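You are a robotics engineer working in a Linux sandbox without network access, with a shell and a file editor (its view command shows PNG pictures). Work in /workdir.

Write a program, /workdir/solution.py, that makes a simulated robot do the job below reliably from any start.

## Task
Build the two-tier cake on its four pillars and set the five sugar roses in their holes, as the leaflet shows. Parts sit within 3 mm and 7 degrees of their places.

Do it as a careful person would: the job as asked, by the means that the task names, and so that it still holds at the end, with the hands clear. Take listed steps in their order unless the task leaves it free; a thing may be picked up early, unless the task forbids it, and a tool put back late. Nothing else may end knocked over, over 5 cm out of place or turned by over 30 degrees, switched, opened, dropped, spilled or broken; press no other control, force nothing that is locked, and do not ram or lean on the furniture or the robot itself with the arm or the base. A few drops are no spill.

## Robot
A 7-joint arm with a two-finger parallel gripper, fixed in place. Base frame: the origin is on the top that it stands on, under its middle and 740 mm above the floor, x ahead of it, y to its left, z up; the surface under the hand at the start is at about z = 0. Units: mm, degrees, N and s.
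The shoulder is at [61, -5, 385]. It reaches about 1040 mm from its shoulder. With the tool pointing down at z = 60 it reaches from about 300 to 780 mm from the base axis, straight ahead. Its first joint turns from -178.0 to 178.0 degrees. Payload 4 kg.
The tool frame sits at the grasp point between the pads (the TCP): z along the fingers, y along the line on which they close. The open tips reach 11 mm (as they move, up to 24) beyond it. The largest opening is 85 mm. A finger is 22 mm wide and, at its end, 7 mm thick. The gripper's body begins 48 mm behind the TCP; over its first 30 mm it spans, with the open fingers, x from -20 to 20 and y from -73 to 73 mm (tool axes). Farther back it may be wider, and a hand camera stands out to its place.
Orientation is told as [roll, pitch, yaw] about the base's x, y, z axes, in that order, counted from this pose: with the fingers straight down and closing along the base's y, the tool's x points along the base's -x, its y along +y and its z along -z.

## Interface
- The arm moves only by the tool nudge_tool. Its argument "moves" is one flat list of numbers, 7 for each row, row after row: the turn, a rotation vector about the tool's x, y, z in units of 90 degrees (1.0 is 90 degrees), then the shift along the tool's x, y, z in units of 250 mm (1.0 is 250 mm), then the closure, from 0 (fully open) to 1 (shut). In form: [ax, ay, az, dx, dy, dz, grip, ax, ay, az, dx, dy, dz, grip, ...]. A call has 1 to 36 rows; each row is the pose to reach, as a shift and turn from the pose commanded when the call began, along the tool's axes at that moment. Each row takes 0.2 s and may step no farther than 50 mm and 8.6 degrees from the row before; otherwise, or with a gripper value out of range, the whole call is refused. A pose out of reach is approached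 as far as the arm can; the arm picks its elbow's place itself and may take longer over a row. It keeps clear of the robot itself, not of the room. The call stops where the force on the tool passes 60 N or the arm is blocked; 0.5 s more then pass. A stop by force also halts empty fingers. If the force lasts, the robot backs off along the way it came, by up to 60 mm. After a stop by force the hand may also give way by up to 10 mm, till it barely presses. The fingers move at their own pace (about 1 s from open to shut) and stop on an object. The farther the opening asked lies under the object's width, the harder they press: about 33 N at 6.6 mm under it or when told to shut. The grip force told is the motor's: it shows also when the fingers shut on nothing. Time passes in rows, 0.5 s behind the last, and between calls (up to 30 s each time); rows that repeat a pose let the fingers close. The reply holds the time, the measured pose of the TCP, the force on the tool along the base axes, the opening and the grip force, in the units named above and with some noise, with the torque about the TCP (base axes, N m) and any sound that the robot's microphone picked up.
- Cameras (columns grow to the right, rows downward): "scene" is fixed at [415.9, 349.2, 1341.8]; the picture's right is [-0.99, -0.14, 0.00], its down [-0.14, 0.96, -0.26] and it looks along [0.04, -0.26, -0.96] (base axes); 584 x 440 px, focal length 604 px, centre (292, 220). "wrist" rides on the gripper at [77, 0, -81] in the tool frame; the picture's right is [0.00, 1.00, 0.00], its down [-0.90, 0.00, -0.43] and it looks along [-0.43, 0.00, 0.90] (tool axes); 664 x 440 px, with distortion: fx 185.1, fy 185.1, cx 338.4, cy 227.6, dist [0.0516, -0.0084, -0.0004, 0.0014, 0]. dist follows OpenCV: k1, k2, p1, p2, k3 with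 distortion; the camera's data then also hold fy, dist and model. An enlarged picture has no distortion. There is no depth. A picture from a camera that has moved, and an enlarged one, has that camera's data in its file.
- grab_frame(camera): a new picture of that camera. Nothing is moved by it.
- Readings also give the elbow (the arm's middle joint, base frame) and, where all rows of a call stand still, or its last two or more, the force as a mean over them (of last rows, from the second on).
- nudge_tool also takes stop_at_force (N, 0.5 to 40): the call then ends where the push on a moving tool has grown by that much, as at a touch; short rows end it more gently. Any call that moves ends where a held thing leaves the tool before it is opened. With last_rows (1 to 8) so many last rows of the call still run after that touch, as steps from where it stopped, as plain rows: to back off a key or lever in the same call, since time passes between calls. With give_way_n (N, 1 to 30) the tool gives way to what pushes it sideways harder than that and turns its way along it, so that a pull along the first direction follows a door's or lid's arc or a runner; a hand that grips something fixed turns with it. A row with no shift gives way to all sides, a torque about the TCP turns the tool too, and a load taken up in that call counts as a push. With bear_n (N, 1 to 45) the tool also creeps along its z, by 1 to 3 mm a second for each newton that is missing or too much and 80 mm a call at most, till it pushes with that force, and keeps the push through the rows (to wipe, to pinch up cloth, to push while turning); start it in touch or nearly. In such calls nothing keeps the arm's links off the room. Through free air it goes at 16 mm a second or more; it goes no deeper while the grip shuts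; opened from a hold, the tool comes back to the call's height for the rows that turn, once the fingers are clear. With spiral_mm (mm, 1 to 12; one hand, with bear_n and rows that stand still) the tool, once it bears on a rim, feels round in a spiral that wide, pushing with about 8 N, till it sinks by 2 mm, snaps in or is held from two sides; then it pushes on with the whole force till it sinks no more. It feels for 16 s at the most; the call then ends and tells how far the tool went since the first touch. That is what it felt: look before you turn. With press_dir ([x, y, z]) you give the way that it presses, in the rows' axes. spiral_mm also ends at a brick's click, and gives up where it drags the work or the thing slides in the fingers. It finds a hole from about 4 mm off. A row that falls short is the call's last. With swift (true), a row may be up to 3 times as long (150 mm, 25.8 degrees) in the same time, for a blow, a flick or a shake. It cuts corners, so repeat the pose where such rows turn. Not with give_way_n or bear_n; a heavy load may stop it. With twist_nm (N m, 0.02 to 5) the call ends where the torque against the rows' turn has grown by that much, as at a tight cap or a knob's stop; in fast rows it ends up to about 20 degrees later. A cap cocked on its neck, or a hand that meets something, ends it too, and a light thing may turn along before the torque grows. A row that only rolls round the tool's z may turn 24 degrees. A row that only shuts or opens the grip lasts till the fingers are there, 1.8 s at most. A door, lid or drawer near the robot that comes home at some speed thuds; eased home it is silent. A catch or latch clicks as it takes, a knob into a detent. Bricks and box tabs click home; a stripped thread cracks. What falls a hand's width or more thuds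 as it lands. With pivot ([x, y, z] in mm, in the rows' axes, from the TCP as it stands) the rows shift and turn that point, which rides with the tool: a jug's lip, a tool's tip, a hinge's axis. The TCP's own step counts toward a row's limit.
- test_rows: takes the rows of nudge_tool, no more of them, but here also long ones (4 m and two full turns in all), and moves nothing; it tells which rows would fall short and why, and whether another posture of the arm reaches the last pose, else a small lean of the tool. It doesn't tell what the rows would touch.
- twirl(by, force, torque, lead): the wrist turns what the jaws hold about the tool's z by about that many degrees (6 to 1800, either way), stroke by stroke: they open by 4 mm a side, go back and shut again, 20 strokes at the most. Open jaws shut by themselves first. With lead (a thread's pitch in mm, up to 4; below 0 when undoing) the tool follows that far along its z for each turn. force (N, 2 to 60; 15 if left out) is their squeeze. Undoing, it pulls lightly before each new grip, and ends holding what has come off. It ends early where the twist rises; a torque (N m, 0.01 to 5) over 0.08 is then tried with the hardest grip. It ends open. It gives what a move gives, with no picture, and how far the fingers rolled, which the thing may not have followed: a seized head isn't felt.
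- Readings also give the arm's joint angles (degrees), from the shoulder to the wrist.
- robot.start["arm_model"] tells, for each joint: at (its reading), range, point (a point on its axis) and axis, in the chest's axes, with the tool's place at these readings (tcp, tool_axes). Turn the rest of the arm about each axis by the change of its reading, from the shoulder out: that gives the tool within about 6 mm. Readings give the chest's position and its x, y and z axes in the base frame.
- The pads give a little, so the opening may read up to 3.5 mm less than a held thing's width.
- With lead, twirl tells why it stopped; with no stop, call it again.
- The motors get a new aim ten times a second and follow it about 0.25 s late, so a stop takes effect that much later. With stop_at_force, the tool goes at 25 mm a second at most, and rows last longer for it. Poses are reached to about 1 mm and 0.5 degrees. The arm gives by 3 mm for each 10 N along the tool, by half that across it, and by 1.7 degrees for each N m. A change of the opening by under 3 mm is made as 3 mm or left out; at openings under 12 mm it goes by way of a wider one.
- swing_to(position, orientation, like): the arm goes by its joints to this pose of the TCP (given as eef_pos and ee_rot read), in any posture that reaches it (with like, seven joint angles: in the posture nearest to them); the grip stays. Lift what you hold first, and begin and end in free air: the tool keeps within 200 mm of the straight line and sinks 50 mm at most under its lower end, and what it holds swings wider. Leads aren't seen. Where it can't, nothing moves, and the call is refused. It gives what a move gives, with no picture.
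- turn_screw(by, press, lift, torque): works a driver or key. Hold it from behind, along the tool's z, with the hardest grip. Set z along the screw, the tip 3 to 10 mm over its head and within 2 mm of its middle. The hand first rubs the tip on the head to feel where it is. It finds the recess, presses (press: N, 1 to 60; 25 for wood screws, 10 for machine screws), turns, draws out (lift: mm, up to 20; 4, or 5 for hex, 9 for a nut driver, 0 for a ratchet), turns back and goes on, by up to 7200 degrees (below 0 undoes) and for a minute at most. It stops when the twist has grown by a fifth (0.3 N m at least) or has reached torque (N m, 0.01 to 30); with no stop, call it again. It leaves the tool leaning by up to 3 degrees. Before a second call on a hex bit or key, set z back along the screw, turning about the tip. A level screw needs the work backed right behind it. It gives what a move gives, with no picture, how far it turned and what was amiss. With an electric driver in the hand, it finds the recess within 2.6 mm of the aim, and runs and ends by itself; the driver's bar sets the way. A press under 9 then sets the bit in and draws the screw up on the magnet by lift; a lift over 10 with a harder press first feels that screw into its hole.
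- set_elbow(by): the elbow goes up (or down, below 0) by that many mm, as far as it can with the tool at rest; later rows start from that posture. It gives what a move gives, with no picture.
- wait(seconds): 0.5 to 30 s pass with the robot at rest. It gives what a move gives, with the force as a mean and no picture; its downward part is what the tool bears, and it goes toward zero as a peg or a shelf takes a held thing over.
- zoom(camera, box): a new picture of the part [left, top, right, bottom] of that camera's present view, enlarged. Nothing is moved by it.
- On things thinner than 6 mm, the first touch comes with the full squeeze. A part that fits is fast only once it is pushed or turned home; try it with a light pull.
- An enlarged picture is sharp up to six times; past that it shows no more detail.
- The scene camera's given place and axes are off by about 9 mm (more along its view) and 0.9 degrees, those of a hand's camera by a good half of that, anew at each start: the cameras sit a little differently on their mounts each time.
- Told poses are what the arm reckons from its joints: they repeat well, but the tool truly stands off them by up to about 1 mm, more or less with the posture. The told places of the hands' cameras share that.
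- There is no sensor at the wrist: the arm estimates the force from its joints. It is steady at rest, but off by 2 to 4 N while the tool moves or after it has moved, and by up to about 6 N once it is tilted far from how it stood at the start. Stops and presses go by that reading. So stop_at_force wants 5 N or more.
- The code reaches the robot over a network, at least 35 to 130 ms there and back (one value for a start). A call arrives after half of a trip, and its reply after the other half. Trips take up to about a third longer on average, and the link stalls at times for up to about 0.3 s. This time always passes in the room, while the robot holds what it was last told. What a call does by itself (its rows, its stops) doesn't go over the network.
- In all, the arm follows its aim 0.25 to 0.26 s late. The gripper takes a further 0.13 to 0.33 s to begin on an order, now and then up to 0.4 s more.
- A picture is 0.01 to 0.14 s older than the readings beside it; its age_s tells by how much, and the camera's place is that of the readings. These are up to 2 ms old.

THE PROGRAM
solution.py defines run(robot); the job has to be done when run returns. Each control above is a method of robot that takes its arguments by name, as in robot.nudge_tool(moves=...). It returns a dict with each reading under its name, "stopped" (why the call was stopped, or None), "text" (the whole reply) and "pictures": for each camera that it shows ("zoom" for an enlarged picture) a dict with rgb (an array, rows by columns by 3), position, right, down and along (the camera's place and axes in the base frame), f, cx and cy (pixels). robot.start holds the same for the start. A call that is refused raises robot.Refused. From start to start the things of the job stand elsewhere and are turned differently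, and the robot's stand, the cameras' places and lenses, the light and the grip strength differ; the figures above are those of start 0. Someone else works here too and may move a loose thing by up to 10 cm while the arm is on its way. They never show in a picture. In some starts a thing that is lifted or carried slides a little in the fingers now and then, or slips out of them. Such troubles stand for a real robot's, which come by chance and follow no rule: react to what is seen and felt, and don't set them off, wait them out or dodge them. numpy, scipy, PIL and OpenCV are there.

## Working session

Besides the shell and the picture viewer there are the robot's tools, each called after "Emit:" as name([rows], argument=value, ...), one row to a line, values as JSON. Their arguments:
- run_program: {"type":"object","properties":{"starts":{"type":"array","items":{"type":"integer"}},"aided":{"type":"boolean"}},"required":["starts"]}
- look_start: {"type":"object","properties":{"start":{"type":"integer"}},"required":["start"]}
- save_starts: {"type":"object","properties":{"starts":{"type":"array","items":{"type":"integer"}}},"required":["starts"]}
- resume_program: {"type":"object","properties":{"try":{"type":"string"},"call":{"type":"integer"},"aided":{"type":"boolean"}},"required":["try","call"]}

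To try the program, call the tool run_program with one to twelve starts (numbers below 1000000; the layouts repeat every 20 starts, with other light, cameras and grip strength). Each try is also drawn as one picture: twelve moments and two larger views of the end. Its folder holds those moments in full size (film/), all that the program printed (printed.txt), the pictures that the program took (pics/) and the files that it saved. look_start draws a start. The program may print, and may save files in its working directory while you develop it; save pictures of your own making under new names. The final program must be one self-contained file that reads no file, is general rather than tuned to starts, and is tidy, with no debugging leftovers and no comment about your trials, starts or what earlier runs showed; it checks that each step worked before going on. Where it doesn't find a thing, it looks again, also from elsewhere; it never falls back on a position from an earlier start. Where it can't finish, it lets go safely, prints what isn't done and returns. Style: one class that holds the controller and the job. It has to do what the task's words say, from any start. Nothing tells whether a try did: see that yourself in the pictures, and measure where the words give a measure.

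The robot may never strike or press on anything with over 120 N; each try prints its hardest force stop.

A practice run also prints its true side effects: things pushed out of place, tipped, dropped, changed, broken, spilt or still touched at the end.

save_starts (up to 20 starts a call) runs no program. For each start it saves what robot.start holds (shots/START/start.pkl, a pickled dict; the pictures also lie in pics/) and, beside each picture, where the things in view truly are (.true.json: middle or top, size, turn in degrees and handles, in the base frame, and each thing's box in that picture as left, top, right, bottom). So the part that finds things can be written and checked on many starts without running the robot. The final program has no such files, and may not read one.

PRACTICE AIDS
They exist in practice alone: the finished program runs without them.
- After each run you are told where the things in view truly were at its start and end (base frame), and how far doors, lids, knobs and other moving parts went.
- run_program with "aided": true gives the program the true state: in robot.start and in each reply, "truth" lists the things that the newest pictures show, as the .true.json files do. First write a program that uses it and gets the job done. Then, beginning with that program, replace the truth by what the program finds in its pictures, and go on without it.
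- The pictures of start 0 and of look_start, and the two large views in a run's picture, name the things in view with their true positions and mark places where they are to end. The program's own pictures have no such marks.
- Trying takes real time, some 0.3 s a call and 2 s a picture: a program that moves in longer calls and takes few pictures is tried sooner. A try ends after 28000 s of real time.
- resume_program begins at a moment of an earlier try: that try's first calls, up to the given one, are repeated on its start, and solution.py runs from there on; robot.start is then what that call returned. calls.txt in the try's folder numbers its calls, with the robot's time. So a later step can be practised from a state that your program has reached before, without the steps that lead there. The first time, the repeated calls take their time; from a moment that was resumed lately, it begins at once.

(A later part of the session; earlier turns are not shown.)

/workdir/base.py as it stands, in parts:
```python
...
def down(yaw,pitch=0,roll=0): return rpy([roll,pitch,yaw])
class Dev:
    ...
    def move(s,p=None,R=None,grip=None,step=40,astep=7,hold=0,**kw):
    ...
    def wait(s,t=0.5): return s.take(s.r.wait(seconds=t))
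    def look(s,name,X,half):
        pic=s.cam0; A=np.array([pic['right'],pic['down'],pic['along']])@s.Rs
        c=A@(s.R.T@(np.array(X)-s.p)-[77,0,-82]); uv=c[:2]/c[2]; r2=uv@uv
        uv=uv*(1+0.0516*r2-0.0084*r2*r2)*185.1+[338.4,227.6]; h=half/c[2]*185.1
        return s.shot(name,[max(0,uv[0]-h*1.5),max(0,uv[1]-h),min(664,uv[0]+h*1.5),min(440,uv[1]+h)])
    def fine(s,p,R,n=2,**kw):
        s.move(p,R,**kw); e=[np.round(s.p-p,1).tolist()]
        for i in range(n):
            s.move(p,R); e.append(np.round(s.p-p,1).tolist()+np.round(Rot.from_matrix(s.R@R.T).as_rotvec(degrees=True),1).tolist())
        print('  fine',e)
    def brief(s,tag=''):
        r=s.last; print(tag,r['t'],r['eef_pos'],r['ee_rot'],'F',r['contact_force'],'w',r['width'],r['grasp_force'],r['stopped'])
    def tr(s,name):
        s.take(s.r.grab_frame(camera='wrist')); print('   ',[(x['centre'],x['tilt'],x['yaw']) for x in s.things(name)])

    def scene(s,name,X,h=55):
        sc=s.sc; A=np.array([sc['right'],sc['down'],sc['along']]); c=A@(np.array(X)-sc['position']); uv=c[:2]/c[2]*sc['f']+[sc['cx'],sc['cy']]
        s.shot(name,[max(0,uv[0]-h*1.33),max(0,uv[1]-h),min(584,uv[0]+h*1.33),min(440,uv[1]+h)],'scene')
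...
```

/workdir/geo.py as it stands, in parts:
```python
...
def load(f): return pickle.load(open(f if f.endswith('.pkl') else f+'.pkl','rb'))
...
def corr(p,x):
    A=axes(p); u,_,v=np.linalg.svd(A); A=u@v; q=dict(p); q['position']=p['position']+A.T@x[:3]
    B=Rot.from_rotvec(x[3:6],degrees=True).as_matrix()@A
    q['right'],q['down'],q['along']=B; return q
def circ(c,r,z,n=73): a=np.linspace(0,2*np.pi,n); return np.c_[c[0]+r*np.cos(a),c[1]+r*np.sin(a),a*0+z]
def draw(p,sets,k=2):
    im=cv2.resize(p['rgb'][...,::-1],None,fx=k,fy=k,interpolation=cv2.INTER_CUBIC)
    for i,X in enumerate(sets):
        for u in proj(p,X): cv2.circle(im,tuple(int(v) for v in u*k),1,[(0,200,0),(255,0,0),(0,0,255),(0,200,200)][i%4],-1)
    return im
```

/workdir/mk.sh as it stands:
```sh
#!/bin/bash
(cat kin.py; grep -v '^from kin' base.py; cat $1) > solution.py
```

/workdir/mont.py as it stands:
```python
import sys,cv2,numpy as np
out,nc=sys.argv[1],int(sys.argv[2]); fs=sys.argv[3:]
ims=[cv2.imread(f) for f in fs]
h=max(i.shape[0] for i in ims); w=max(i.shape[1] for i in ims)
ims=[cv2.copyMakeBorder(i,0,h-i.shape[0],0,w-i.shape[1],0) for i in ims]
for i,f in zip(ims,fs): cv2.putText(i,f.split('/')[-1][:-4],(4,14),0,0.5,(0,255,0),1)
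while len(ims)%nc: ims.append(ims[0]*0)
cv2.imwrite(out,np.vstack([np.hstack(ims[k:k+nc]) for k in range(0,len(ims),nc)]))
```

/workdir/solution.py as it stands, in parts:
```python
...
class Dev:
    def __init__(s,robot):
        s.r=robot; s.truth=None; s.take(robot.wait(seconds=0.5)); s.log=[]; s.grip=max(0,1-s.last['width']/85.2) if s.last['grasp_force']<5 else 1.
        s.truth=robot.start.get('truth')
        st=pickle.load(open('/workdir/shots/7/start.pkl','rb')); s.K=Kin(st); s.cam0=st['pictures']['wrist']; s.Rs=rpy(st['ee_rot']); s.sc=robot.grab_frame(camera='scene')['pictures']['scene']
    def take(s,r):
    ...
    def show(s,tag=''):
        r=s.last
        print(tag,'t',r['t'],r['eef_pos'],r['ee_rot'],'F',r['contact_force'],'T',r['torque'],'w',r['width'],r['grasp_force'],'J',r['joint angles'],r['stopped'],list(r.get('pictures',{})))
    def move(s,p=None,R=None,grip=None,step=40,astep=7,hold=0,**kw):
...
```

Emit:
run_program(starts=[7], aided=true)

```text
start 7: the program ran to its end; ended at 150 s after 135 calls; force stops 0; side effects: none; picture: runs/011_start7/film.png
truly, at the start (base frame, mm): large iced cake middle [488.0, -69.0, 50.0], turned -178.0 degrees; cake pillar middle [645.0, 12.0, 73.0], turned -178.0 degrees; cake pillar middle [648.0, -37.0, 73.0], turned -178.0 degrees; cake pillar middle [650.0, -89.0, 73.0], turned -178.0 degrees; cake pillar middle [651.0, -138.0, 73.0], turned -178.0 degrees; pink sugar rose middle [732.0, 81.0, 39.0], turned -178.0 degrees; pink sugar rose middle [739.0, -84.0, 39.0], turned -178.0 degrees; yellow sugar rose middle [735.0, 26.0, 39.0], turned -178.0 degrees; yellow sugar rose middle [741.0, -139.0, 39.0], turned -178.0 degrees; small iced cake middle [282.0, -47.0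, 74.0], turned -178.0 degrees; red sugar rose middle [737.0, -29.0, 42.0], turned -178.0 degrees; beech riser middle [282.0, -47.0, 28.0], turned -178.0 degrees; wooden pastry board middle [487.0, -39.0, 6.0], turned -178.0 degrees
truly, at the end (base frame, mm): large iced cake middle [488.0, -69.0, 50.0], turned -178.0 degrees; cake pillar middle [645.0, 12.0, 73.0], turned -178.0 degrees; cake pillar middle [648.0, -37.0, 73.0], turned -178.0 degrees; cake pillar middle [650.0, -89.0, 73.0], turned -178.0 degrees; cake pillar middle [651.0, -138.0, 73.0], turned -178.0 degrees; pink sugar rose middle [732.0, 81.0, 39.0], turned -178.0 degrees; pink sugar rose middle [739.0, -84.0, 39.0], turned -178.0 degrees; yellow sugar rose middle [734.0, 26.0, 39.0], turned -178.0 degrees; yellow sugar rose middle [741.0, -139.0, 39.0], turned -178.0 degrees; small iced cake middle [280.0, -47.0, 74.0], turned 173.0 degrees; red sugar rose middle [737.0, -29.0, 42.0], turned -178.0 degrees; beech riser middle [282.0, -47.0, 28.0], turned -178.0 degrees; wooden pastry board middle [487.0, -39.0, 6.0], turned -178.0 degrees; tiered cake leaflet middle [514.0, -333.0, 133.0], turned -180.0 degrees; pillar holder middle [648.0, -63.0, 29.0], turned -178.0 degrees
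, 0.5)]
    [([282.0, -46.0, 74.0], 0, -179.0)]
    [([282.0, -46.0, 74.0], 0, -179.0)]
  fine [[-1.5, -0.2, -0.7], [0.6, -0.1, -0.2, 0.2, 0.1, 0.3]]
in 40.3 [282.3, -46.0, 82.2] [0.1, -19.9, -178.3] F [-0.8, 0.8, 0.8] w 84.7 0.2 None
grip 74 [(75.1, 3.8, 3.0), (74.8, 2.9, 2.3), (75.1, 3.0, 2.0), (75.1, 3.2, 2.2)]
    [([282.0, -46.0, 74.0], 0, -179.0)]
     stop stopped in row 5: the held thing left the tool; th 74.8 2.4
lift [(74.8, 2.2, -3.0), (74.8, 2.8, -3.0), (74.8, 2.7, -3.0)]
    [([282.0, -46.0, 111.0], 1, 180.0)]
moved [(74.8, 2.2, -3.3), (74.8, 2.8, -3.3), (73.9, 0.2, -0.4)]
    [([282.0, -47.0, 74.0], 0, 170.0)]
open [(84.7, 0.0, 0.0), (84.7, 0.1, 0.0)]
    [([282.0, -47.0, 74.0], 0, 170.0)]
    [([282.0, -47.0, 74.0], 0, 170.0)]
  fine [[-1.1, 1.0, -1.0], [0.9, -0.9, 0.9, -0.5, -0.0, -0.2]]
in 66.8 [281.3, -46.0, 81.3] [0.0, -20.2, -178.1] F [-1.2, 2.4, 2.5] w 84.7 0.1 None
grip 70 [(71.9, 6.1, 4.5), (71.6, 5.2, 4.5), (71.6, 4.8, 4.5), (71.6, 4.8, 4.5)]
    [([282.0, -46.0, 74.0], 0, 171.0)]
lift [(71.3, 3.5, -4.6), (71.3, 3.8, -4.7), (71.3, 3.6, -4.6)]
    [([281.0, -47.0, 121.0], 0, 170.0)]
moved [(71.3, 3.3, -1.7), (71.3, 3.0, -1.7), (71.3, 3.3, -1.7)]
    [([282.0, -47.0, 121.0], 0, 171.0)]
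open [(85.3, 0.0, 1.6), (85.3, 0.2, 1.6)]
    [([282.0, -47.0, 74.0], 0, 171.0)]
    [([282.0, -47.0, 74.0], 0, 171.0)]
  fine [[-1.1, 0.7, 0.3], [-0.6, 0.1, -0.7, -0.2, -0.1, 0.3]]
in 96.3 [282.3, -46.7, 81.7] [0.2, -19.9, -177.8] F [-0.5, 1.4, -0.2] w 85.3 0.1 None
grip 66 [(69.3, 8.2, 2.8), (67.6, 8.1, 2.6), (67.9, 8.5, 2.5), (67.6, 7.7, 2.4)]
    [([281.0, -47.0, 74.0], 0, 171.0)]
lift [(67.3, 6.4, -3.0), (67.3, 6.2, -2.9), (67.3, 6.1, -3.0)]
    [([280.0, -47.0, 119.0], 0, 171.0)]
moved [(67.3, 6.8, -3.3), (67.3, 6.5, -3.3), (67.3, 6.2, -3.2)]
    [([280.0, -47.0, 120.0], 0, 171.0)]
open [(85.3, 0.0, 1.0), (85.3, 0.1, 1.1)]
    [([280.0, -47.0, 74.0], 0, 172.0)]
    [([280.0, -47.0, 74.0], 0, 172.0)]
  fine [[-0.5, 0.1, -0.1], [-0.6, 0.1, 0.1, 0.2, 0.0, -0.1]]
in 125.9 [279.8, -46.7, 81.7] [-0.2, -20.1, -178.0] F [-0.6, -0.4, 1.2] w 85.3 0.0 None
grip 62 [(66.1, 11.4, 4.5), (64.1, 9.7, 3.7), (64.1, 9.5, 4.2), (64.1, 9.5, 5.9)]
    [([280.0, -47.0, 74.0], 0, 172.0)]
lift [(63.5, 7.6, -4.7), (63.5, 7.1, -4.7), (63.5, 7.3, -4.7)]
    [([278.0, -46.0, 119.0], 0, 172.0)]
moved [(63.5, 7.1, -4.0), (63.5, 7.6, -4.1), (63.5, 7.4, -4.1)]
    [([280.0, -47.0, 120.0], 1, 172.0)]
open [(85.3, 0.1, 0.3), (85.3, 0.1, 0.2)]
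    [([280.0, -47.0, 74.0], 0, 173.0)]
```

```bash
cd /workdir; cat runs/011_start7/printed.txt | grep -v fine | cut -c1-140 | head -40
```

```text
    [([282.0, -47.0, 74.0], 0, -178.0)]
in 14.4 [281.2, -46.5, 82.5] [0.4, -20.2, -177.8] F [-0.8, -0.8, 0.8] w 85.3 0.0 None
grip 78 [(78.9, 2.7, 2.3), (78.3, 1.5, 1.1), (78.3, 1.1, 1.2), (78.3, 1.3, 1.3)]
    [([282.0, -47.0, 74.0], 0, -178.0)]
     stop stopped in row 3: the held thing left the tool; th 78.9 1.3
lift [(78.3, 2.4, -4.5), (78.0, 0.1, -0.6), (78.0, 0.1, -0.7)]
    [([282.0, -46.0, 74.0], 0, -179.0)]
moved [(78.0, 0.1, -0.1), (78.0, 0.1, 0.0), (78.0, 0.0, 0.0)]
    [([282.0, -46.0, 74.0], 0, -179.0)]
open [(84.7, 0.1, 0.5), (84.7, 0.1, 0.5)]
    [([282.0, -46.0, 74.0], 0, -179.0)]
    [([282.0, -46.0, 74.0], 0, -179.0)]
in 40.3 [282.3, -46.0, 82.2] [0.1, -19.9, -178.3] F [-0.8, 0.8, 0.8] w 84.7 0.2 None
grip 74 [(75.1, 3.8, 3.0), (74.8, 2.9, 2.3), (75.1, 3.0, 2.0), (75.1, 3.2, 2.2)]
    [([282.0, -46.0, 74.0], 0, -179.0)]
     stop stopped in row 5: the held thing left the tool; th 74.8 2.4
lift [(74.8, 2.2, -3.0), (74.8, 2.8, -3.0), (74.8, 2.7, -3.0)]
    [([282.0, -46.0, 111.0], 1, 180.0)]
moved [(74.8, 2.2, -3.3), (74.8, 2.8, -3.3), (73.9, 0.2, -0.4)]
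    [([282.0, -47.0, 74.0], 0, 170.0)]
open [(84.7, 0.0, 0.0), (84.7, 0.1, 0.0)]
    [([282.0, -47.0, 74.0], 0, 170.0)]
    [([282.0, -47.0, 74.0], 0, 170.0)]
in 66.8 [281.3, -46.0, 81.3] [0.0, -20.2, -178.1] F [-1.2, 2.4, 2.5] w 84.7 0.1 None
grip 70 [(71.9, 6.1, 4.5), (71.6, 5.2, 4.5), (71.6, 4.8, 4.5), (71.6, 4.8, 4.5)]
    [([282.0, -46.0, 74.0], 0, 171.0)]
lift [(71.3, 3.5, -4.6), (71.3, 3.8, -4.7), (71.3, 3.6, -4.6)]
    [([281.0, -47.0, 121.0], 0, 170.0)]
moved [(71.3, 3.3, -1.7), (71.3, 3.0, -1.7), (71.3, 3.3, -1.7)]
    [([282.0, -47.0, 121.0], 0, 171.0)]
open [(85.3, 0.0, 1.6), (85.3, 0.2, 1.6)]
    [([282.0, -47.0, 74.0], 0, 171.0)]
    [([282.0, -47.0, 74.0], 0, 171.0)]
in 96.3 [282.3, -46.7, 81.7] [0.2, -19.9, -177.8] F [-0.5, 1.4, -0.2] w 85.3 0.1 None
grip 66 [(69.3, 8.2, 2.8), (67.6, 8.1, 2.6), (67.9, 8.5, 2.5), (67.6, 7.7, 2.4)]
    [([281.0, -47.0, 74.0], 0, 171.0)]
lift [(67.3, 6.4, -3.0), (67.3, 6.2, -2.9), (67.3, 6.1, -3.0)]
    [([280.0, -47.0, 119.0], 0, 171.0)]
moved [(67.3, 6.8, -3.3), (67.3, 6.5, -3.3), (67.3, 6.2, -3.2)]
    [([280.0, -47.0, 120.0], 0, 171.0)]
```

```bash
cd /workdir; D=runs/011_start7; python3 mont.py tmp/a.png 3 $D/h70.png $D/h66.png $D/h62.png $D/o78.png $D/o66.png $D/o62.png
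```

```text
(no output)
```

View /workdir/tmp/a.png

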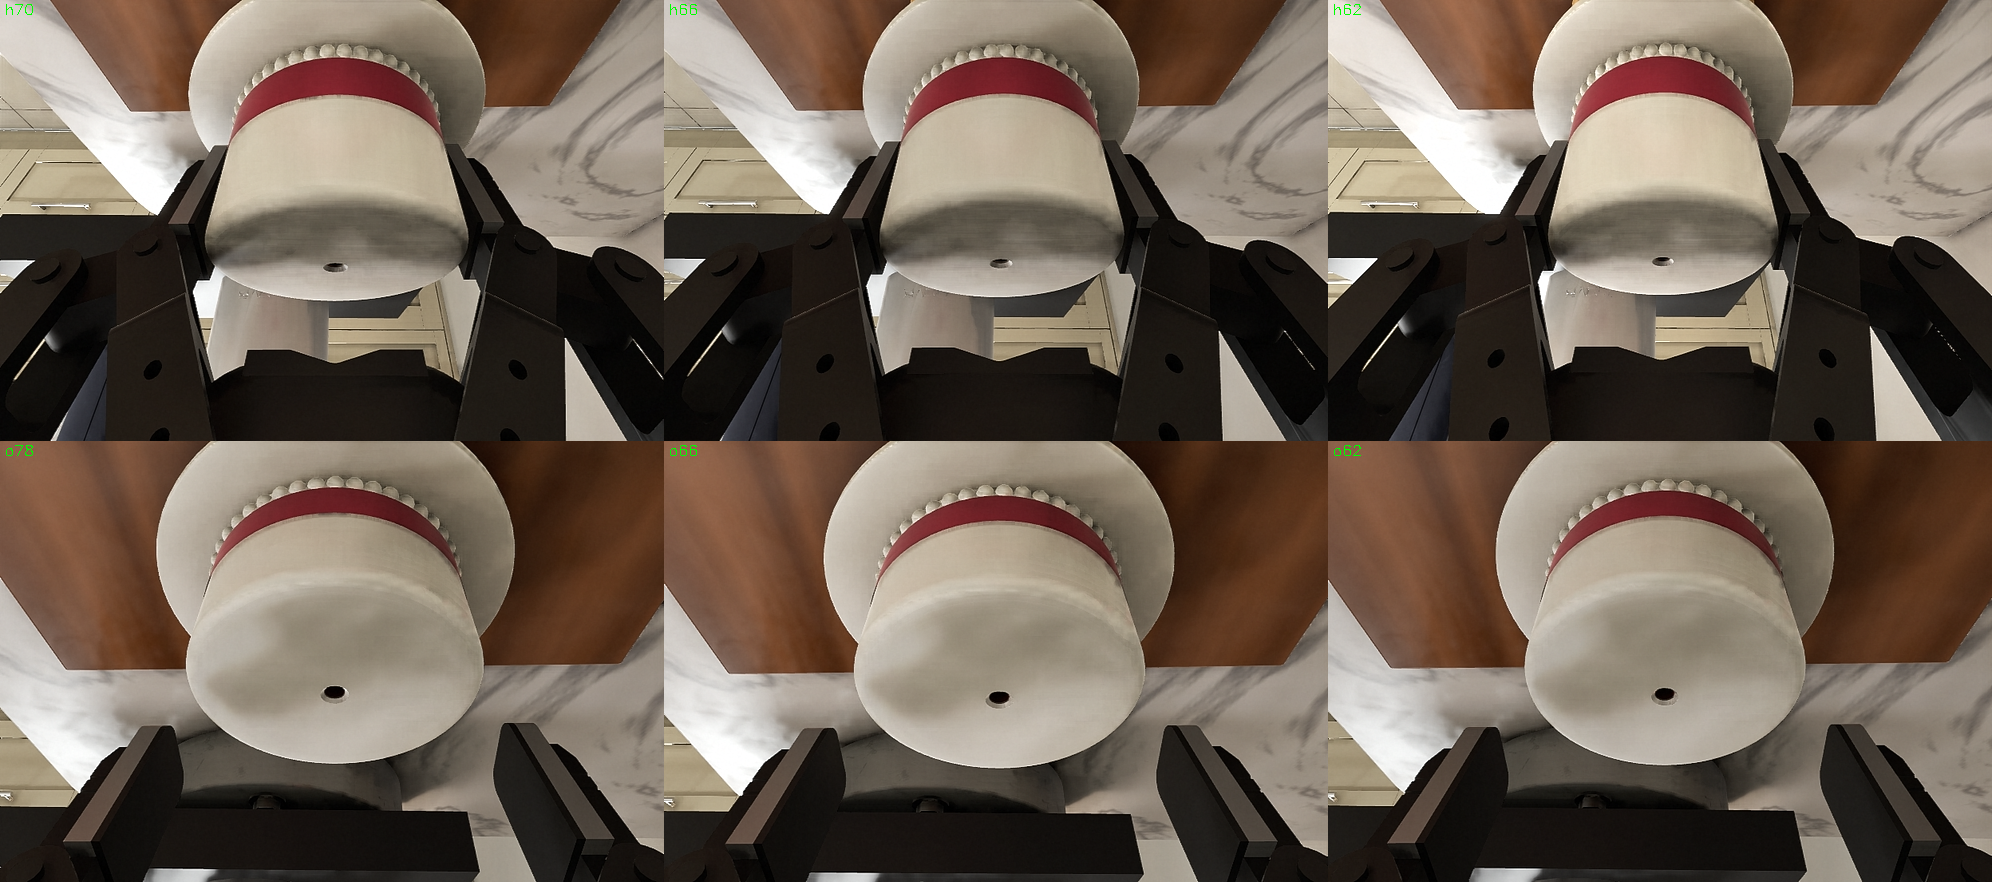

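```bash
cd /workdir; cat > e7.py <<'E'
def run(robot):
    d=Dev(robot); Z=np.array([0,0,1.])
    C=np.array([281.6,-46.6,0]); L=np.array([488,-68.3,0.])
    R=down(182,-20)
    def go(p,**kw):
        for i in range(6):
            d.move(p,R,**kw)
            if not d.last['stopped']: break
            print('     stop',d.last['stopped'][:50],d.last['width'],d.last['grasp_force'])
    def wf(tag,n=1):
        o=[(d.last['width'],d.last['grasp_force'],d.last['contact_force'][2])]
        for i in range(n): d.wait(); o.append((d.last['width'],d.last['grasp_force'],d.last['contact_force'][2]))
        print(tag,d.last['eef_pos'],o)
    d.move([400,-47,250],R,grip=0)
    d.move(C+Z*150,R); d.fine(C+Z*128,R,1); d.look('a0',C+Z*90,70)
    d.move(C+Z*82,R,step=4,stop_at_force=6); d.brief('in')
    d.move(grip=1-68.5/85.2); wf('grip',2); d.tr('small')
    go(C+Z*200,step=10); wf('lift'); d.tr('small'); d.look('a1',C+Z*190,70)
    go(L+Z*200,step=15); wf('over'); d.tr('small')
    for z in [188,185,182,179,176]:
        go(L+Z*z,step=3); wf('z%d'%z,0); d.tr('small')
        if z==185: d.scene('a2',L+Z*150,50); d.look('a3',L+Z*150,70)
    d.move(grip=0); wf('open'); d.tr('small')
    go(L+Z*221,step=5); d.tr('small'); d.look('a4',L+Z*183,70); d.scene('a5',L+Z*150)
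E
./mk.sh e7.py
```

```text
(no output)
```

Emit:
resume_program(try="007_start7", call=160, aided=true)

```text
start 7: the program ran to its end; ended at 214 s after 38 calls; force stops 0; side effects: none; picture: runs/012_start7/film.png
truly, at the start (base frame, mm): large iced cake middle [488.0, -69.0, 50.0], turned -178.0 degrees; cake pillar middle [645.0, 12.0, 73.0], turned -178.0 degrees; cake pillar middle [648.0, -37.0, 73.0], turned -178.0 degrees; cake pillar middle [650.0, -89.0, 73.0], turned -178.0 degrees; cake pillar middle [651.0, -138.0, 73.0], turned -178.0 degrees; pink sugar rose middle [732.0, 81.0, 39.0], turned -178.0 degrees; pink sugar rose middle [739.0, -84.0, 39.0], turned -178.0 degrees; yellow sugar rose middle [735.0, 26.0, 39.0], turned -178.0 degrees; yellow sugar rose middle [741.0, -139.0, 39.0], turned -178.0 degrees; small iced cake middle [282.0, -47.0, 74.0], turned -178.0 degrees; red sugar rose middle [737.0, -29.0, 42.0], turned -178.0 degrees; beech riser middle [282.0, -47.0, 28.0], turned -178.0 degrees; wooden pastry board middle [487.0, -39.0, 6.0], turned -178.0 degrees
truly, at the end (base frame, mm): large iced cake middle [488.0, -69.0, 50.0], turned -178.0 degrees; cake pillar middle [513.0, -43.0, 92.0], turned -165.0 degrees; pink sugar rose middle [550.0, -67.0, 88.0], turned -178.0 degrees; yellow sugar rose middle [486.0, -7.0, 88.0], turned -88.0 degrees; small iced cake middle [488.0, -68.0, 169.0], turned -178.0 degrees; red sugar rose middle [736.0, -30.0, 42.0], turned -178.0 degrees; wooden pastry board middle [487.0, -39.0, 6.0], turned -178.0 degrees; pillar holder middle [649.0, -63.0, 29.0], turned -178.0 degrees; beech riser middle [282.0, -47.0, 28.0], turned -178.0 degrees; tiered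 cake leaflet middle [514.0, -333.0, 133.0], turned -180.0 degrees; rose holder middle [736.0, -29.0, 25.0], turned -178.0 degrees
  fine [[-0.4, -0.4, -0.2], [0.3, 0.4, -0.2, 0.1, -0.2, 0.1]]
in 189.8 [282.3, -46.1, 82.0] [-0.1, -19.9, -177.9] F [-1.1, 0.9, 0.4] w 85.3 0.2 None
grip [282.7, -46.2, 83.1] [(70.8, 7.9, 3.2), (70.5, 6.5, 3.3), (70.5, 6.4, 3.3)]
    [([282.0, -47.0, 74.0], 0, -178.0)]
lift [281.5, -46.6, 198.9] [(69.6, 4.2, -5.1), (69.6, 4.3, -5.0)]
    [([281.0, -47.0, 190.0], 0, -178.0)]
over [487.9, -69.2, 200.6] [(69.6, 4.6, -3.8), (69.6, 3.9, -3.7)]
    [([487.0, -69.0, 191.0], 0, -178.0)]
z188 [487.6, -67.4, 187.3] [(69.6, 4.9, -1.9)]
    [([487.0, -68.0, 178.0], 0, -178.0)]
z185 [488.2, -68.9, 186.3] [(69.9, 5.0, 0.7)]
    [([487.0, -69.0, 177.0], 0, -178.0)]
z182 [488.5, -68.7, 184.6] [(70.5, 6.5, 6.7)]
    [([487.0, -69.0, 177.0], 0, -178.0)]
z179 [487.9, -69.4, 177.6] [(71.6, 10.4, 4.1)]
    [([485.0, -69.0, 173.0], 5, -179.0)]
z176 [487.7, -68.0, 175.6] [(69.9, 6.1, 2.0)]
    [([489.0, -68.0, 173.0], 1, -178.0)]
open [487.4, -67.9, 177.0] [(85.3, 0.1, -0.5), (85.3, 0.5, -0.5)]
    [([488.0, -69.0, 169.0], 0, -178.0)]
    [([488.0, -68.0, 169.0], 0, -178.0)]
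```

```bash
cd /workdir; D=runs/012_start7; python3 mont.py tmp/a.png 3 $D/a0.png $D/a1.png $D/a2.png $D/a3.png $D/a4.png $D/a5.png
```

```text
(no output)
```

View /workdir/tmp/a.png

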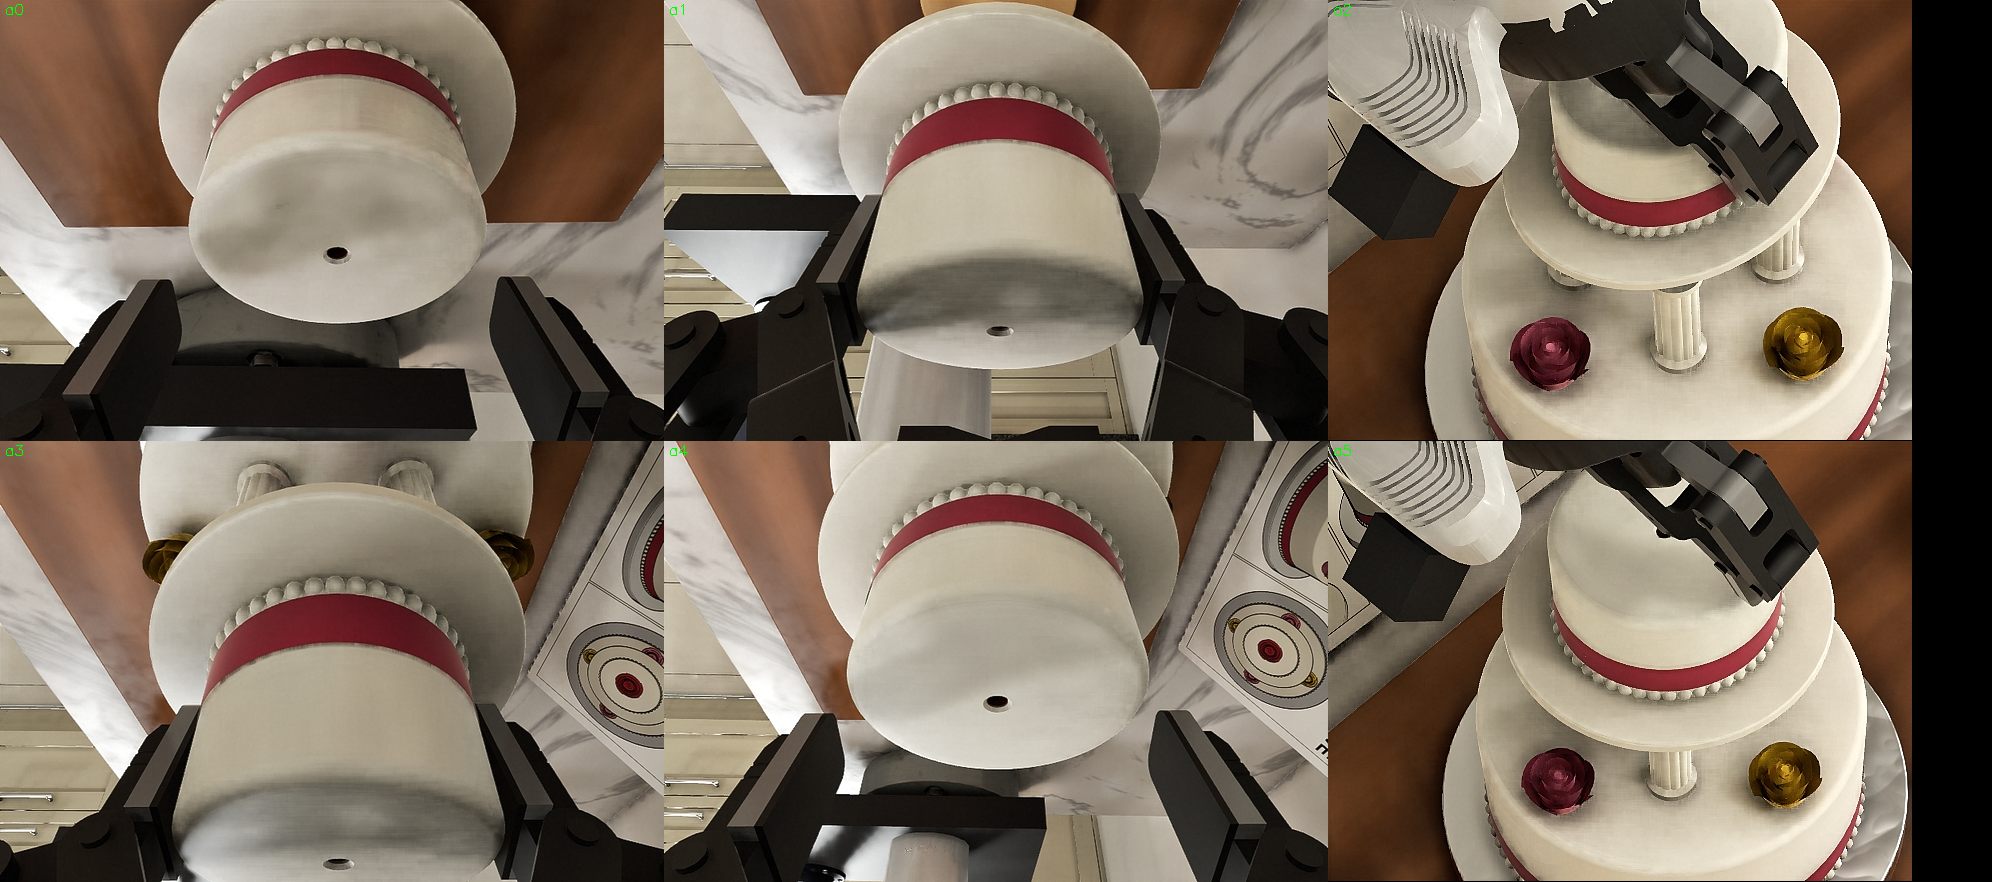

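```bash
cd /workdir; ls runs/012_start7/film; python3 - <<'E'
from geo import *
x=np.load('tmp/cal7.npy')
p=corr(load('runs/008_start7/a5')['pic'],x); print(p['position'])
S=[]
for k in [0,3]:
    a=np.radians(2.2+45+90*k); f=[488+36*np.cos(a),-68.3+36*np.sin(a)]
    S+=[circ(f,10,87,25),circ(f,10,139,25),circ(f,2.2,147,13),circ(f,10,135,25)]
im=draw(p,S,3); cv2.imwrite('tmp/a.png',im[250:1100,0:1100])
E
```

```text
00_181s.png
01_181s.png
02_182s.png
03_182s.png
04_182s.png
05_192s.png
06_192s.png
07_203s.png
08_203s.png
09_203s.png
10_214s.png
11_214s.png
[559.40464893  87.59939066 167.00300837]
```

View /workdir/tmp/a.png

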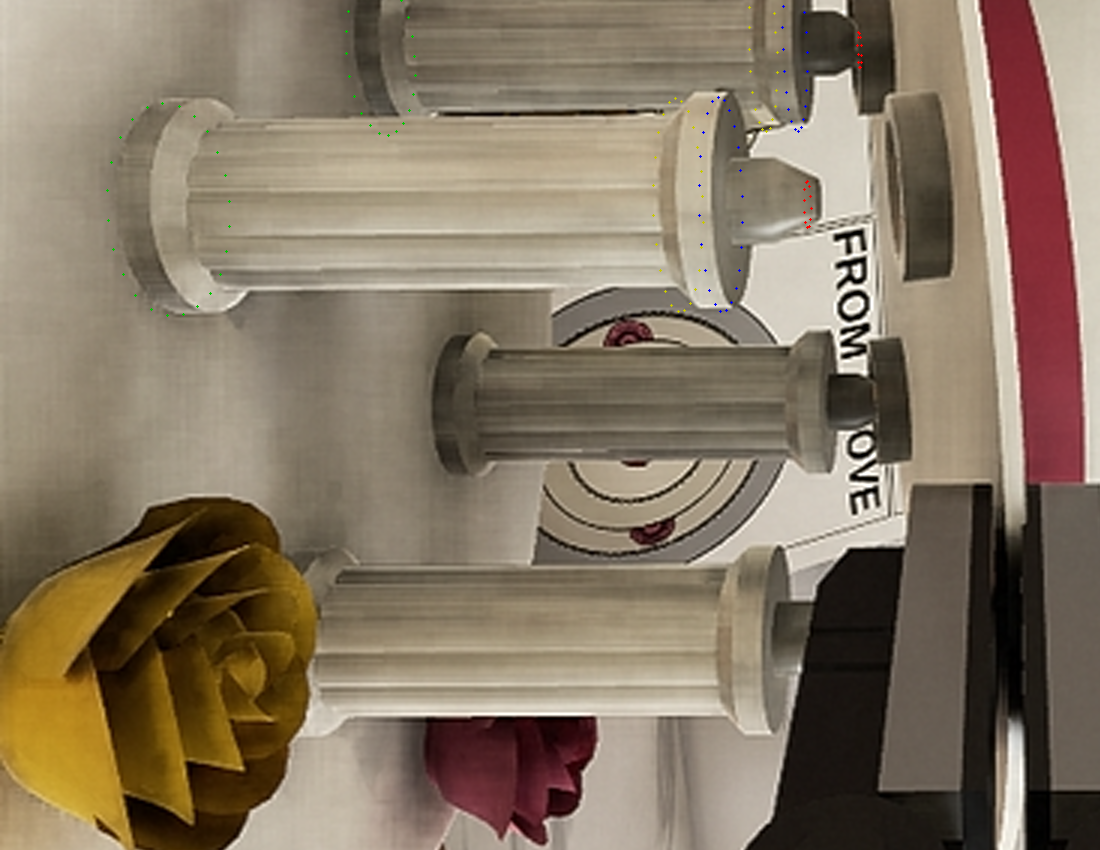

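View /workdir/runs/012_start7/film.png

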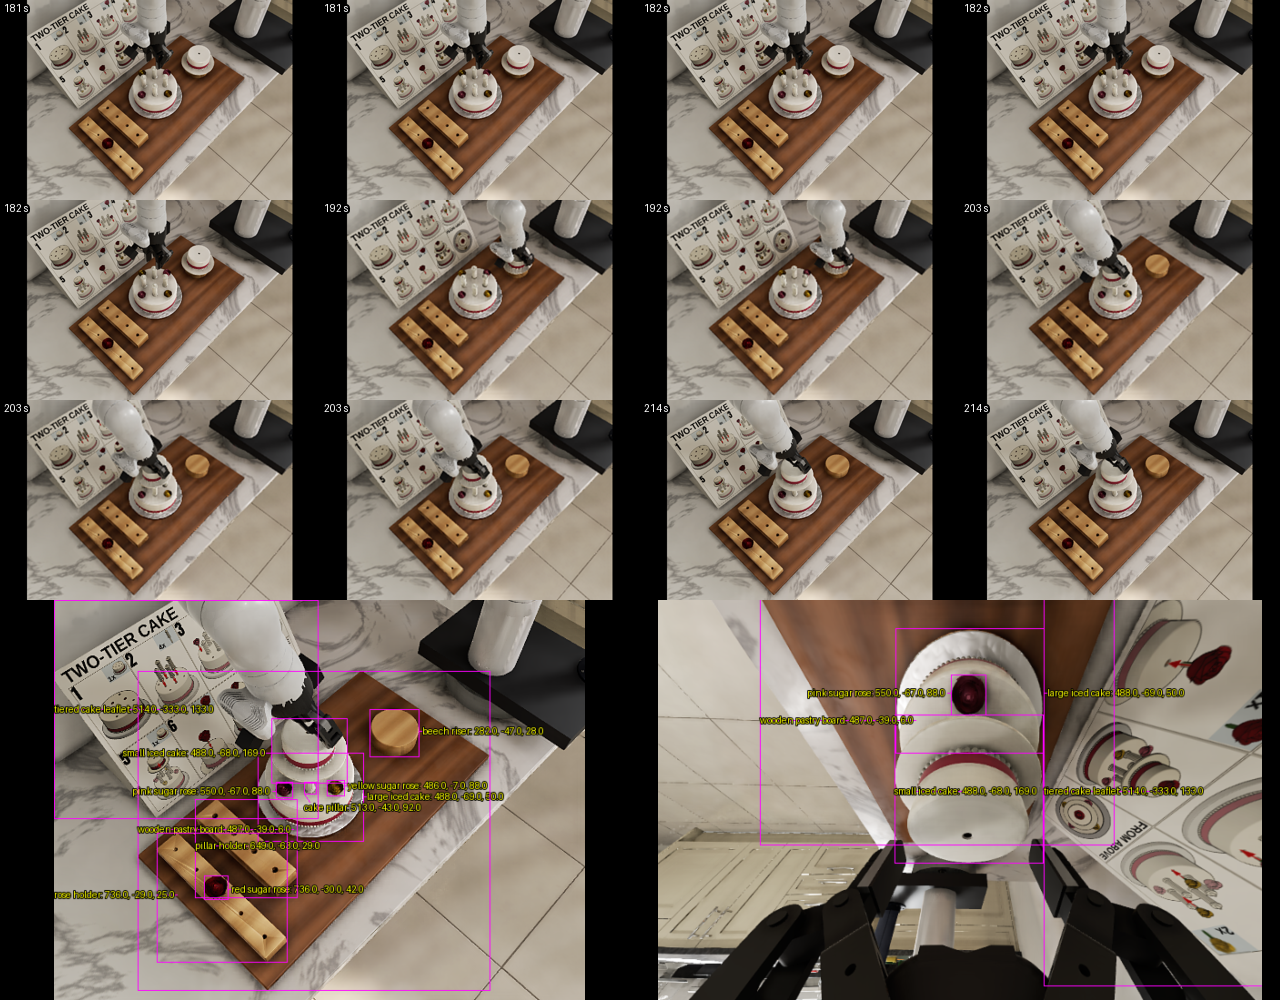

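```bash
cd /workdir; cat > collect.py <<'E'
import numpy as np, cv2, pickle
from scipy.spatial.transform import Rotation as Rot
UP=np.array([0,0,1.]); DOWN=np.diag([-1.,1,-1])
def hand(bearing,lean=0):
    return Rot.from_euler('yz',[-lean,bearing+180],degrees=True).as_matrix()@DOWN
def way(a): return np.array([np.cos(np.radians(a)),np.sin(np.radians(a)),0])
def wrap(a,p=360): return (a+p/2)%p-p/2
class J:
    def __init__(s,robot):
        s.r=robot; s.grip=0; s.read(robot.start); s.aim=(s.p,s.R); s.n=0; s.seen={}
        w=robot.start['pictures']['wrist']; s.A=np.array([w['right'],w['down'],w['along']])@s.R
        s.truth=robot.start.get('truth') or []; s.all=list(s.truth); s.errs=[]
    def read(s,r):
        s.last=r; s.p=np.array(r['eef_pos']); s.R=Rot.from_euler('xyz',r['ee_rot'],degrees=True).as_matrix()@DOWN; s.w=r['width']; s.f=r['grasp_force']
    def move(s,p=None,R=None,w=None,step=35,turn=7,**kw):
        p=s.aim[0] if p is None else np.array(p,float); R=s.aim[1] if R is None else R
        if w is not None: s.grip=float(np.clip(1-w/85.2,0,1))
        p0,R0=s.aim; d=R0.T@(p-p0); rv=Rot.from_matrix(R0.T@R).as_rotvec(degrees=True)
        n=int(min(36,max(1,np.ceil(max(np.linalg.norm(d)/step,np.linalg.norm(rv)/turn)))))
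        s.read(s.r.nudge_tool(moves=[float(v) for k in range(1,n+1) for v in [*(rv*k/n/90),*(d*k/n/250),s.grip]],**kw))
        if s.last['stopped'] or np.linalg.norm(s.p-p)>3:
            print('  STOP',s.last['t'],s.last['stopped'],s.p,np.round(p),s.w,s.f,s.last['contact_force']); s.aim=(s.p,s.R); return False
        s.errs.append(s.p-p)
        s.aim=(p+0.25*(s.p-p),Rot.from_rotvec(0.25*Rot.from_matrix(s.R@R.T).as_rotvec()).as_matrix()@R); return True
    def go(s,p,R,z,**kw):
        if s.p[2]<z-2: s.move([*s.aim[0][:2],z],step=20)
        if np.degrees(Rot.from_matrix(s.R.T@R).magnitude())>120:
            m=(s.p+p)/2; s.move([*m[:2],z],hand(np.degrees(np.arctan2(m[1],m[0]-60))))
        s.move([*p[:2],max(z,p[2])],R,**kw)
        if p[2]<z: s.move(p,R,step=20)
    def shot(s,name,X=None,half=0):
        s.read(s.r.wait(seconds=0.5))
        if X is None: r=s.r.grab_frame(camera='wrist'); pic=r['pictures']['wrist']
        else:
            c=s.A@(s.R.T@(np.array(X)-s.p)-[77,0,-82]); uv=c[:2]/c[2]; r2=uv@uv
            uv=uv*(1+0.0516*r2-0.0084*r2*r2)*185.1+[338.4,227.6]; h=max(37,half/c[2]*185.1)
            r=s.r.zoom(camera='wrist',box=[float(v) for v in [max(0,uv[0]-h*1.5),max(0,uv[1]-h),min(664,uv[0]+h*1.5),min(440,uv[1]+h)]]); pic=r['pictures']['zoom']
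        s.truth=r.get('truth') or []
        for t in s.truth:
            same=[a for a in s.all if a['name']==t['name']]
            n={'cake pillar':4,'pink sugar rose':2,'yellow sugar rose':2}.get(t['name'],1)
            if n==1:
                if same and np.linalg.norm(np.subtract(same[0]['centre'],t['centre']))>4 and 'small' not in t['name'] and 'red' not in t['name']: print('  MOVED',name,s.last['t'],t['name'],same[0]['centre'],same[0]['yaw'],'->',t['centre'],t['yaw'])
                s.all=[a for a in s.all if a['name']!=t['name']]+[t]
        s.n+=1; pickle.dump(dict(pic=dict(pic),p=s.p,R=s.R,w=s.w,truth=s.truth),open('%02d_%s.pkl'%(s.n,name),'wb'))
    def get(s,name): return [t for t in s.truth if name in t['name']]
    def one(s,name): return [t for t in s.all if name in t['name']][0]
    def near(s,name,X): return min(s.get(name),key=lambda t:np.linalg.norm(np.array(t['centre'])-X))
    def hole(s,k,r):
        t=s.one('large'); a=s.b+wrap(t['yaw']-s.b,90)+k; return np.array([*t['centre'][:2],88])+r*way(a),a
    def part(s,name,tag,zg,w,zsafe,k,r,bear,L,seat,H=None):
        t=s.one('large'); hold=s.one('pillar holder' if 'pillar' in name else 'rose holder'); hb=s.b+wrap(hold['yaw']-s.b,180)
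        R=hand(hb+90)
        s.go([*hold['centre'][:2],225],R,225,w=w); s.shot(tag+'row',hold['centre'],130)
        c=[x for x in s.get(name) if np.linalg.norm(np.subtract(x['centre'],s.one('large')['centre'])[:2])>85]
        if not c: print('none',name); return
        c=max(c,key=lambda x:x['centre'][1]); P=np.array(c['centre'])
        if c['tilt']>10: print('lying',c); return
        for i in range(2):
            s.move([*P[:2],zg+(62 if 'pillar' in name else 40)],R); s.shot(tag+'pre',P,60)
            c=s.near(name,P); Q=np.array(c['centre']); 
            if np.linalg.norm(Q-P)<3: break
            print('  shifted',P,Q); P=Q; s.move(s.p+UP*40)
        s.move([*P[:2],zg],R,step=8,stop_at_force=9); s.move(w=0)
        rel0=s.R.T@(P-s.p)
        s.move([*P[:2],zg+75],R,step=15); s.shot(tag+'held',s.p+s.R@rel0,L*0.6+10)
        c=s.near(name,s.p+s.R@rel0); rel1=s.R.T@(c['centre']-s.p)
        Hh,a=s.hole(k,r) if H is None else (H(),s.b); R=hand(a+bear)
        s.go(Hh+UP*(rel0[2]+L/2+70),R,zsafe); s.shot(tag+'over',Hh+UP*40,110)
        Hh,a=s.hole(k,r) if H is None else (H(),s.b)
        c=s.near(name,s.p+s.R@rel0); rel2=s.R.T@(c['centre']-s.p)
        print(tag,'w',s.w,s.f,'rel',rel0.round(),rel1.round(),rel2.round(),c['tilt'])
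        if s.w<10: print('LOST',s.get(name)); s.move(w=w); return
        s.move(Hh+UP*(L/2+8)-R@rel2,R,step=15); s.shot(tag+'hover',s.p+s.R@rel2,L*0.6+14)
        s.move(Hh+UP*(L/2-seat+1)-R@rel2,R,step=4,stop_at_force=8); s.move(w=s.w+14)
        s.move(s.aim[0]+UP*70,step=15); s.shot(tag+'set',Hh+UP*20,90)
        c=s.near(name,Hh); print('   set',(c['centre']-Hh).round(),c['tilt'],s.last['t'])
    def run(s):
        t=s.one('board') if [a for a in s.all if 'board' in a['name']] else s.one('large')
        B=np.array(t['centre']); az=np.degrees(np.arctan2(B[1],B[0]-60))
        s.move([*s.p[:2],380]); s.move([*B[:2],380])
        s.read(s.r.swing_to(position=[float(B[0]),float(B[1]),380.],orientation=[0,0,float(wrap(az+180))],like=[float(az),20,0,90,0,70,0])); s.aim=(np.array([*B[:2],380.]),hand(az))
        s.move([*B[:2],340],hand(az+90)); s.shot('full'); s.shot('survey',B,250)
        s.b=az+wrap(s.one('board')['yaw']-az,180)
        L=np.array([*s.one('large')['centre'][:2],87])
        for b,l,z in [(80,0,170),(0,0,250),(0,22,190),(-80,0,170)]:
            s.move([*L[:2],z],hand(az+b,l)); s.shot('cal',L,95)
        for i,(k,b) in enumerate([(135,-180),(225,-180),(45,0),(-45,0)]): s.part('cake pillar','p%d'%i,99,38,245,k,36,b,110,50)
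        for i,(n,k,b) in enumerate([('pink',180,-180),('pink',0,0),('yellow',90,0),('yellow',-90,0)]): s.part(n,'r%d'%i,64,46,215,k,62,b,38,18)
        for i in range(2):
            S=np.array(s.one('small')['centre'])*[1,1,0]; sa=np.degrees(np.arctan2(S[1],S[0]-60))
            s.go(S+way(sa)*40+UP*190,hand(sa,22),240,w=85.2); s.shot('stop',S+UP*80,80)
        s.move(w=0); v=s.b+75
        s.go(S+way(v)*135+UP*200,hand(v,30),220); s.move(S+way(v)*135+UP*105,hand(v,62)); print('side',s.last['joint angles'],s.last['elbow']); s.shot('side',S+UP*65,40)
        s.move(S+way(v)*135+UP*200,hand(v,30))
        R=hand(sa,22)
        for i in range(2):
            s.go(S+UP*135,R,200,w=85.2); s.shot('spre',S+UP*80,70); S0=S; S=np.array(s.one('small')['centre'])*[1,1,0]
            if np.linalg.norm(S-S0)<3: break
            print('  shifted',S0,S)
        s.move(S+UP*82,R,step=4,stop_at_force=7); s.move(w=69); print('tier grip',s.w,s.f)
        s.move(S+UP*205,R,step=10); s.shot('sheld',s.p,75); c=s.one('small'); print('  held',s.w,s.f,(c['centre']-s.p).round(),c['tilt'],c['yaw'])
        t=s.one('large'); L=np.array([*t['centre'][:2],0]); R=hand(sa+wrap(t['yaw']-c['yaw'],90),22)
        s.move(L+UP*205,R,step=15); s.shot('sover',s.p,100); c=s.one('small'); print('  over',s.w,s.f,(c['centre']-s.p).round(),c['tilt'],c['yaw'])
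        if s.f<1.5: print('LOST tier',c); return
        L=np.array([*s.one('large')['centre'][:2],0]); off=s.p-c['centre']
        s.move(L+UP*177+off,R,step=4); s.move(w=85.2); s.move(s.aim[0]+UP*55,step=5); s.shot('sset',L+UP*170,80); c=s.one('small'); print('  set',(c['centre']-L).round(),c['tilt'],c['yaw'],t['yaw'])
        s.move(s.aim[0]+UP*40)
        s.go(np.array([*s.one('rose holder')['centre'][:2],225])-way(s.b)*90,hand(s.b),270)
        s.part('red','r4',67,56,280,0,0,0,45,18,H=lambda:np.array([*s.one('small')['centre'][:2],200]))
        s.move(s.aim[0]+UP*30)
        e=np.array(s.errs); print('err',e.mean(0).round(2),e.std(0).round(2))
def run(robot): J(robot).run()
E
cp collect.py solution.py
```

```text
(no output)
```

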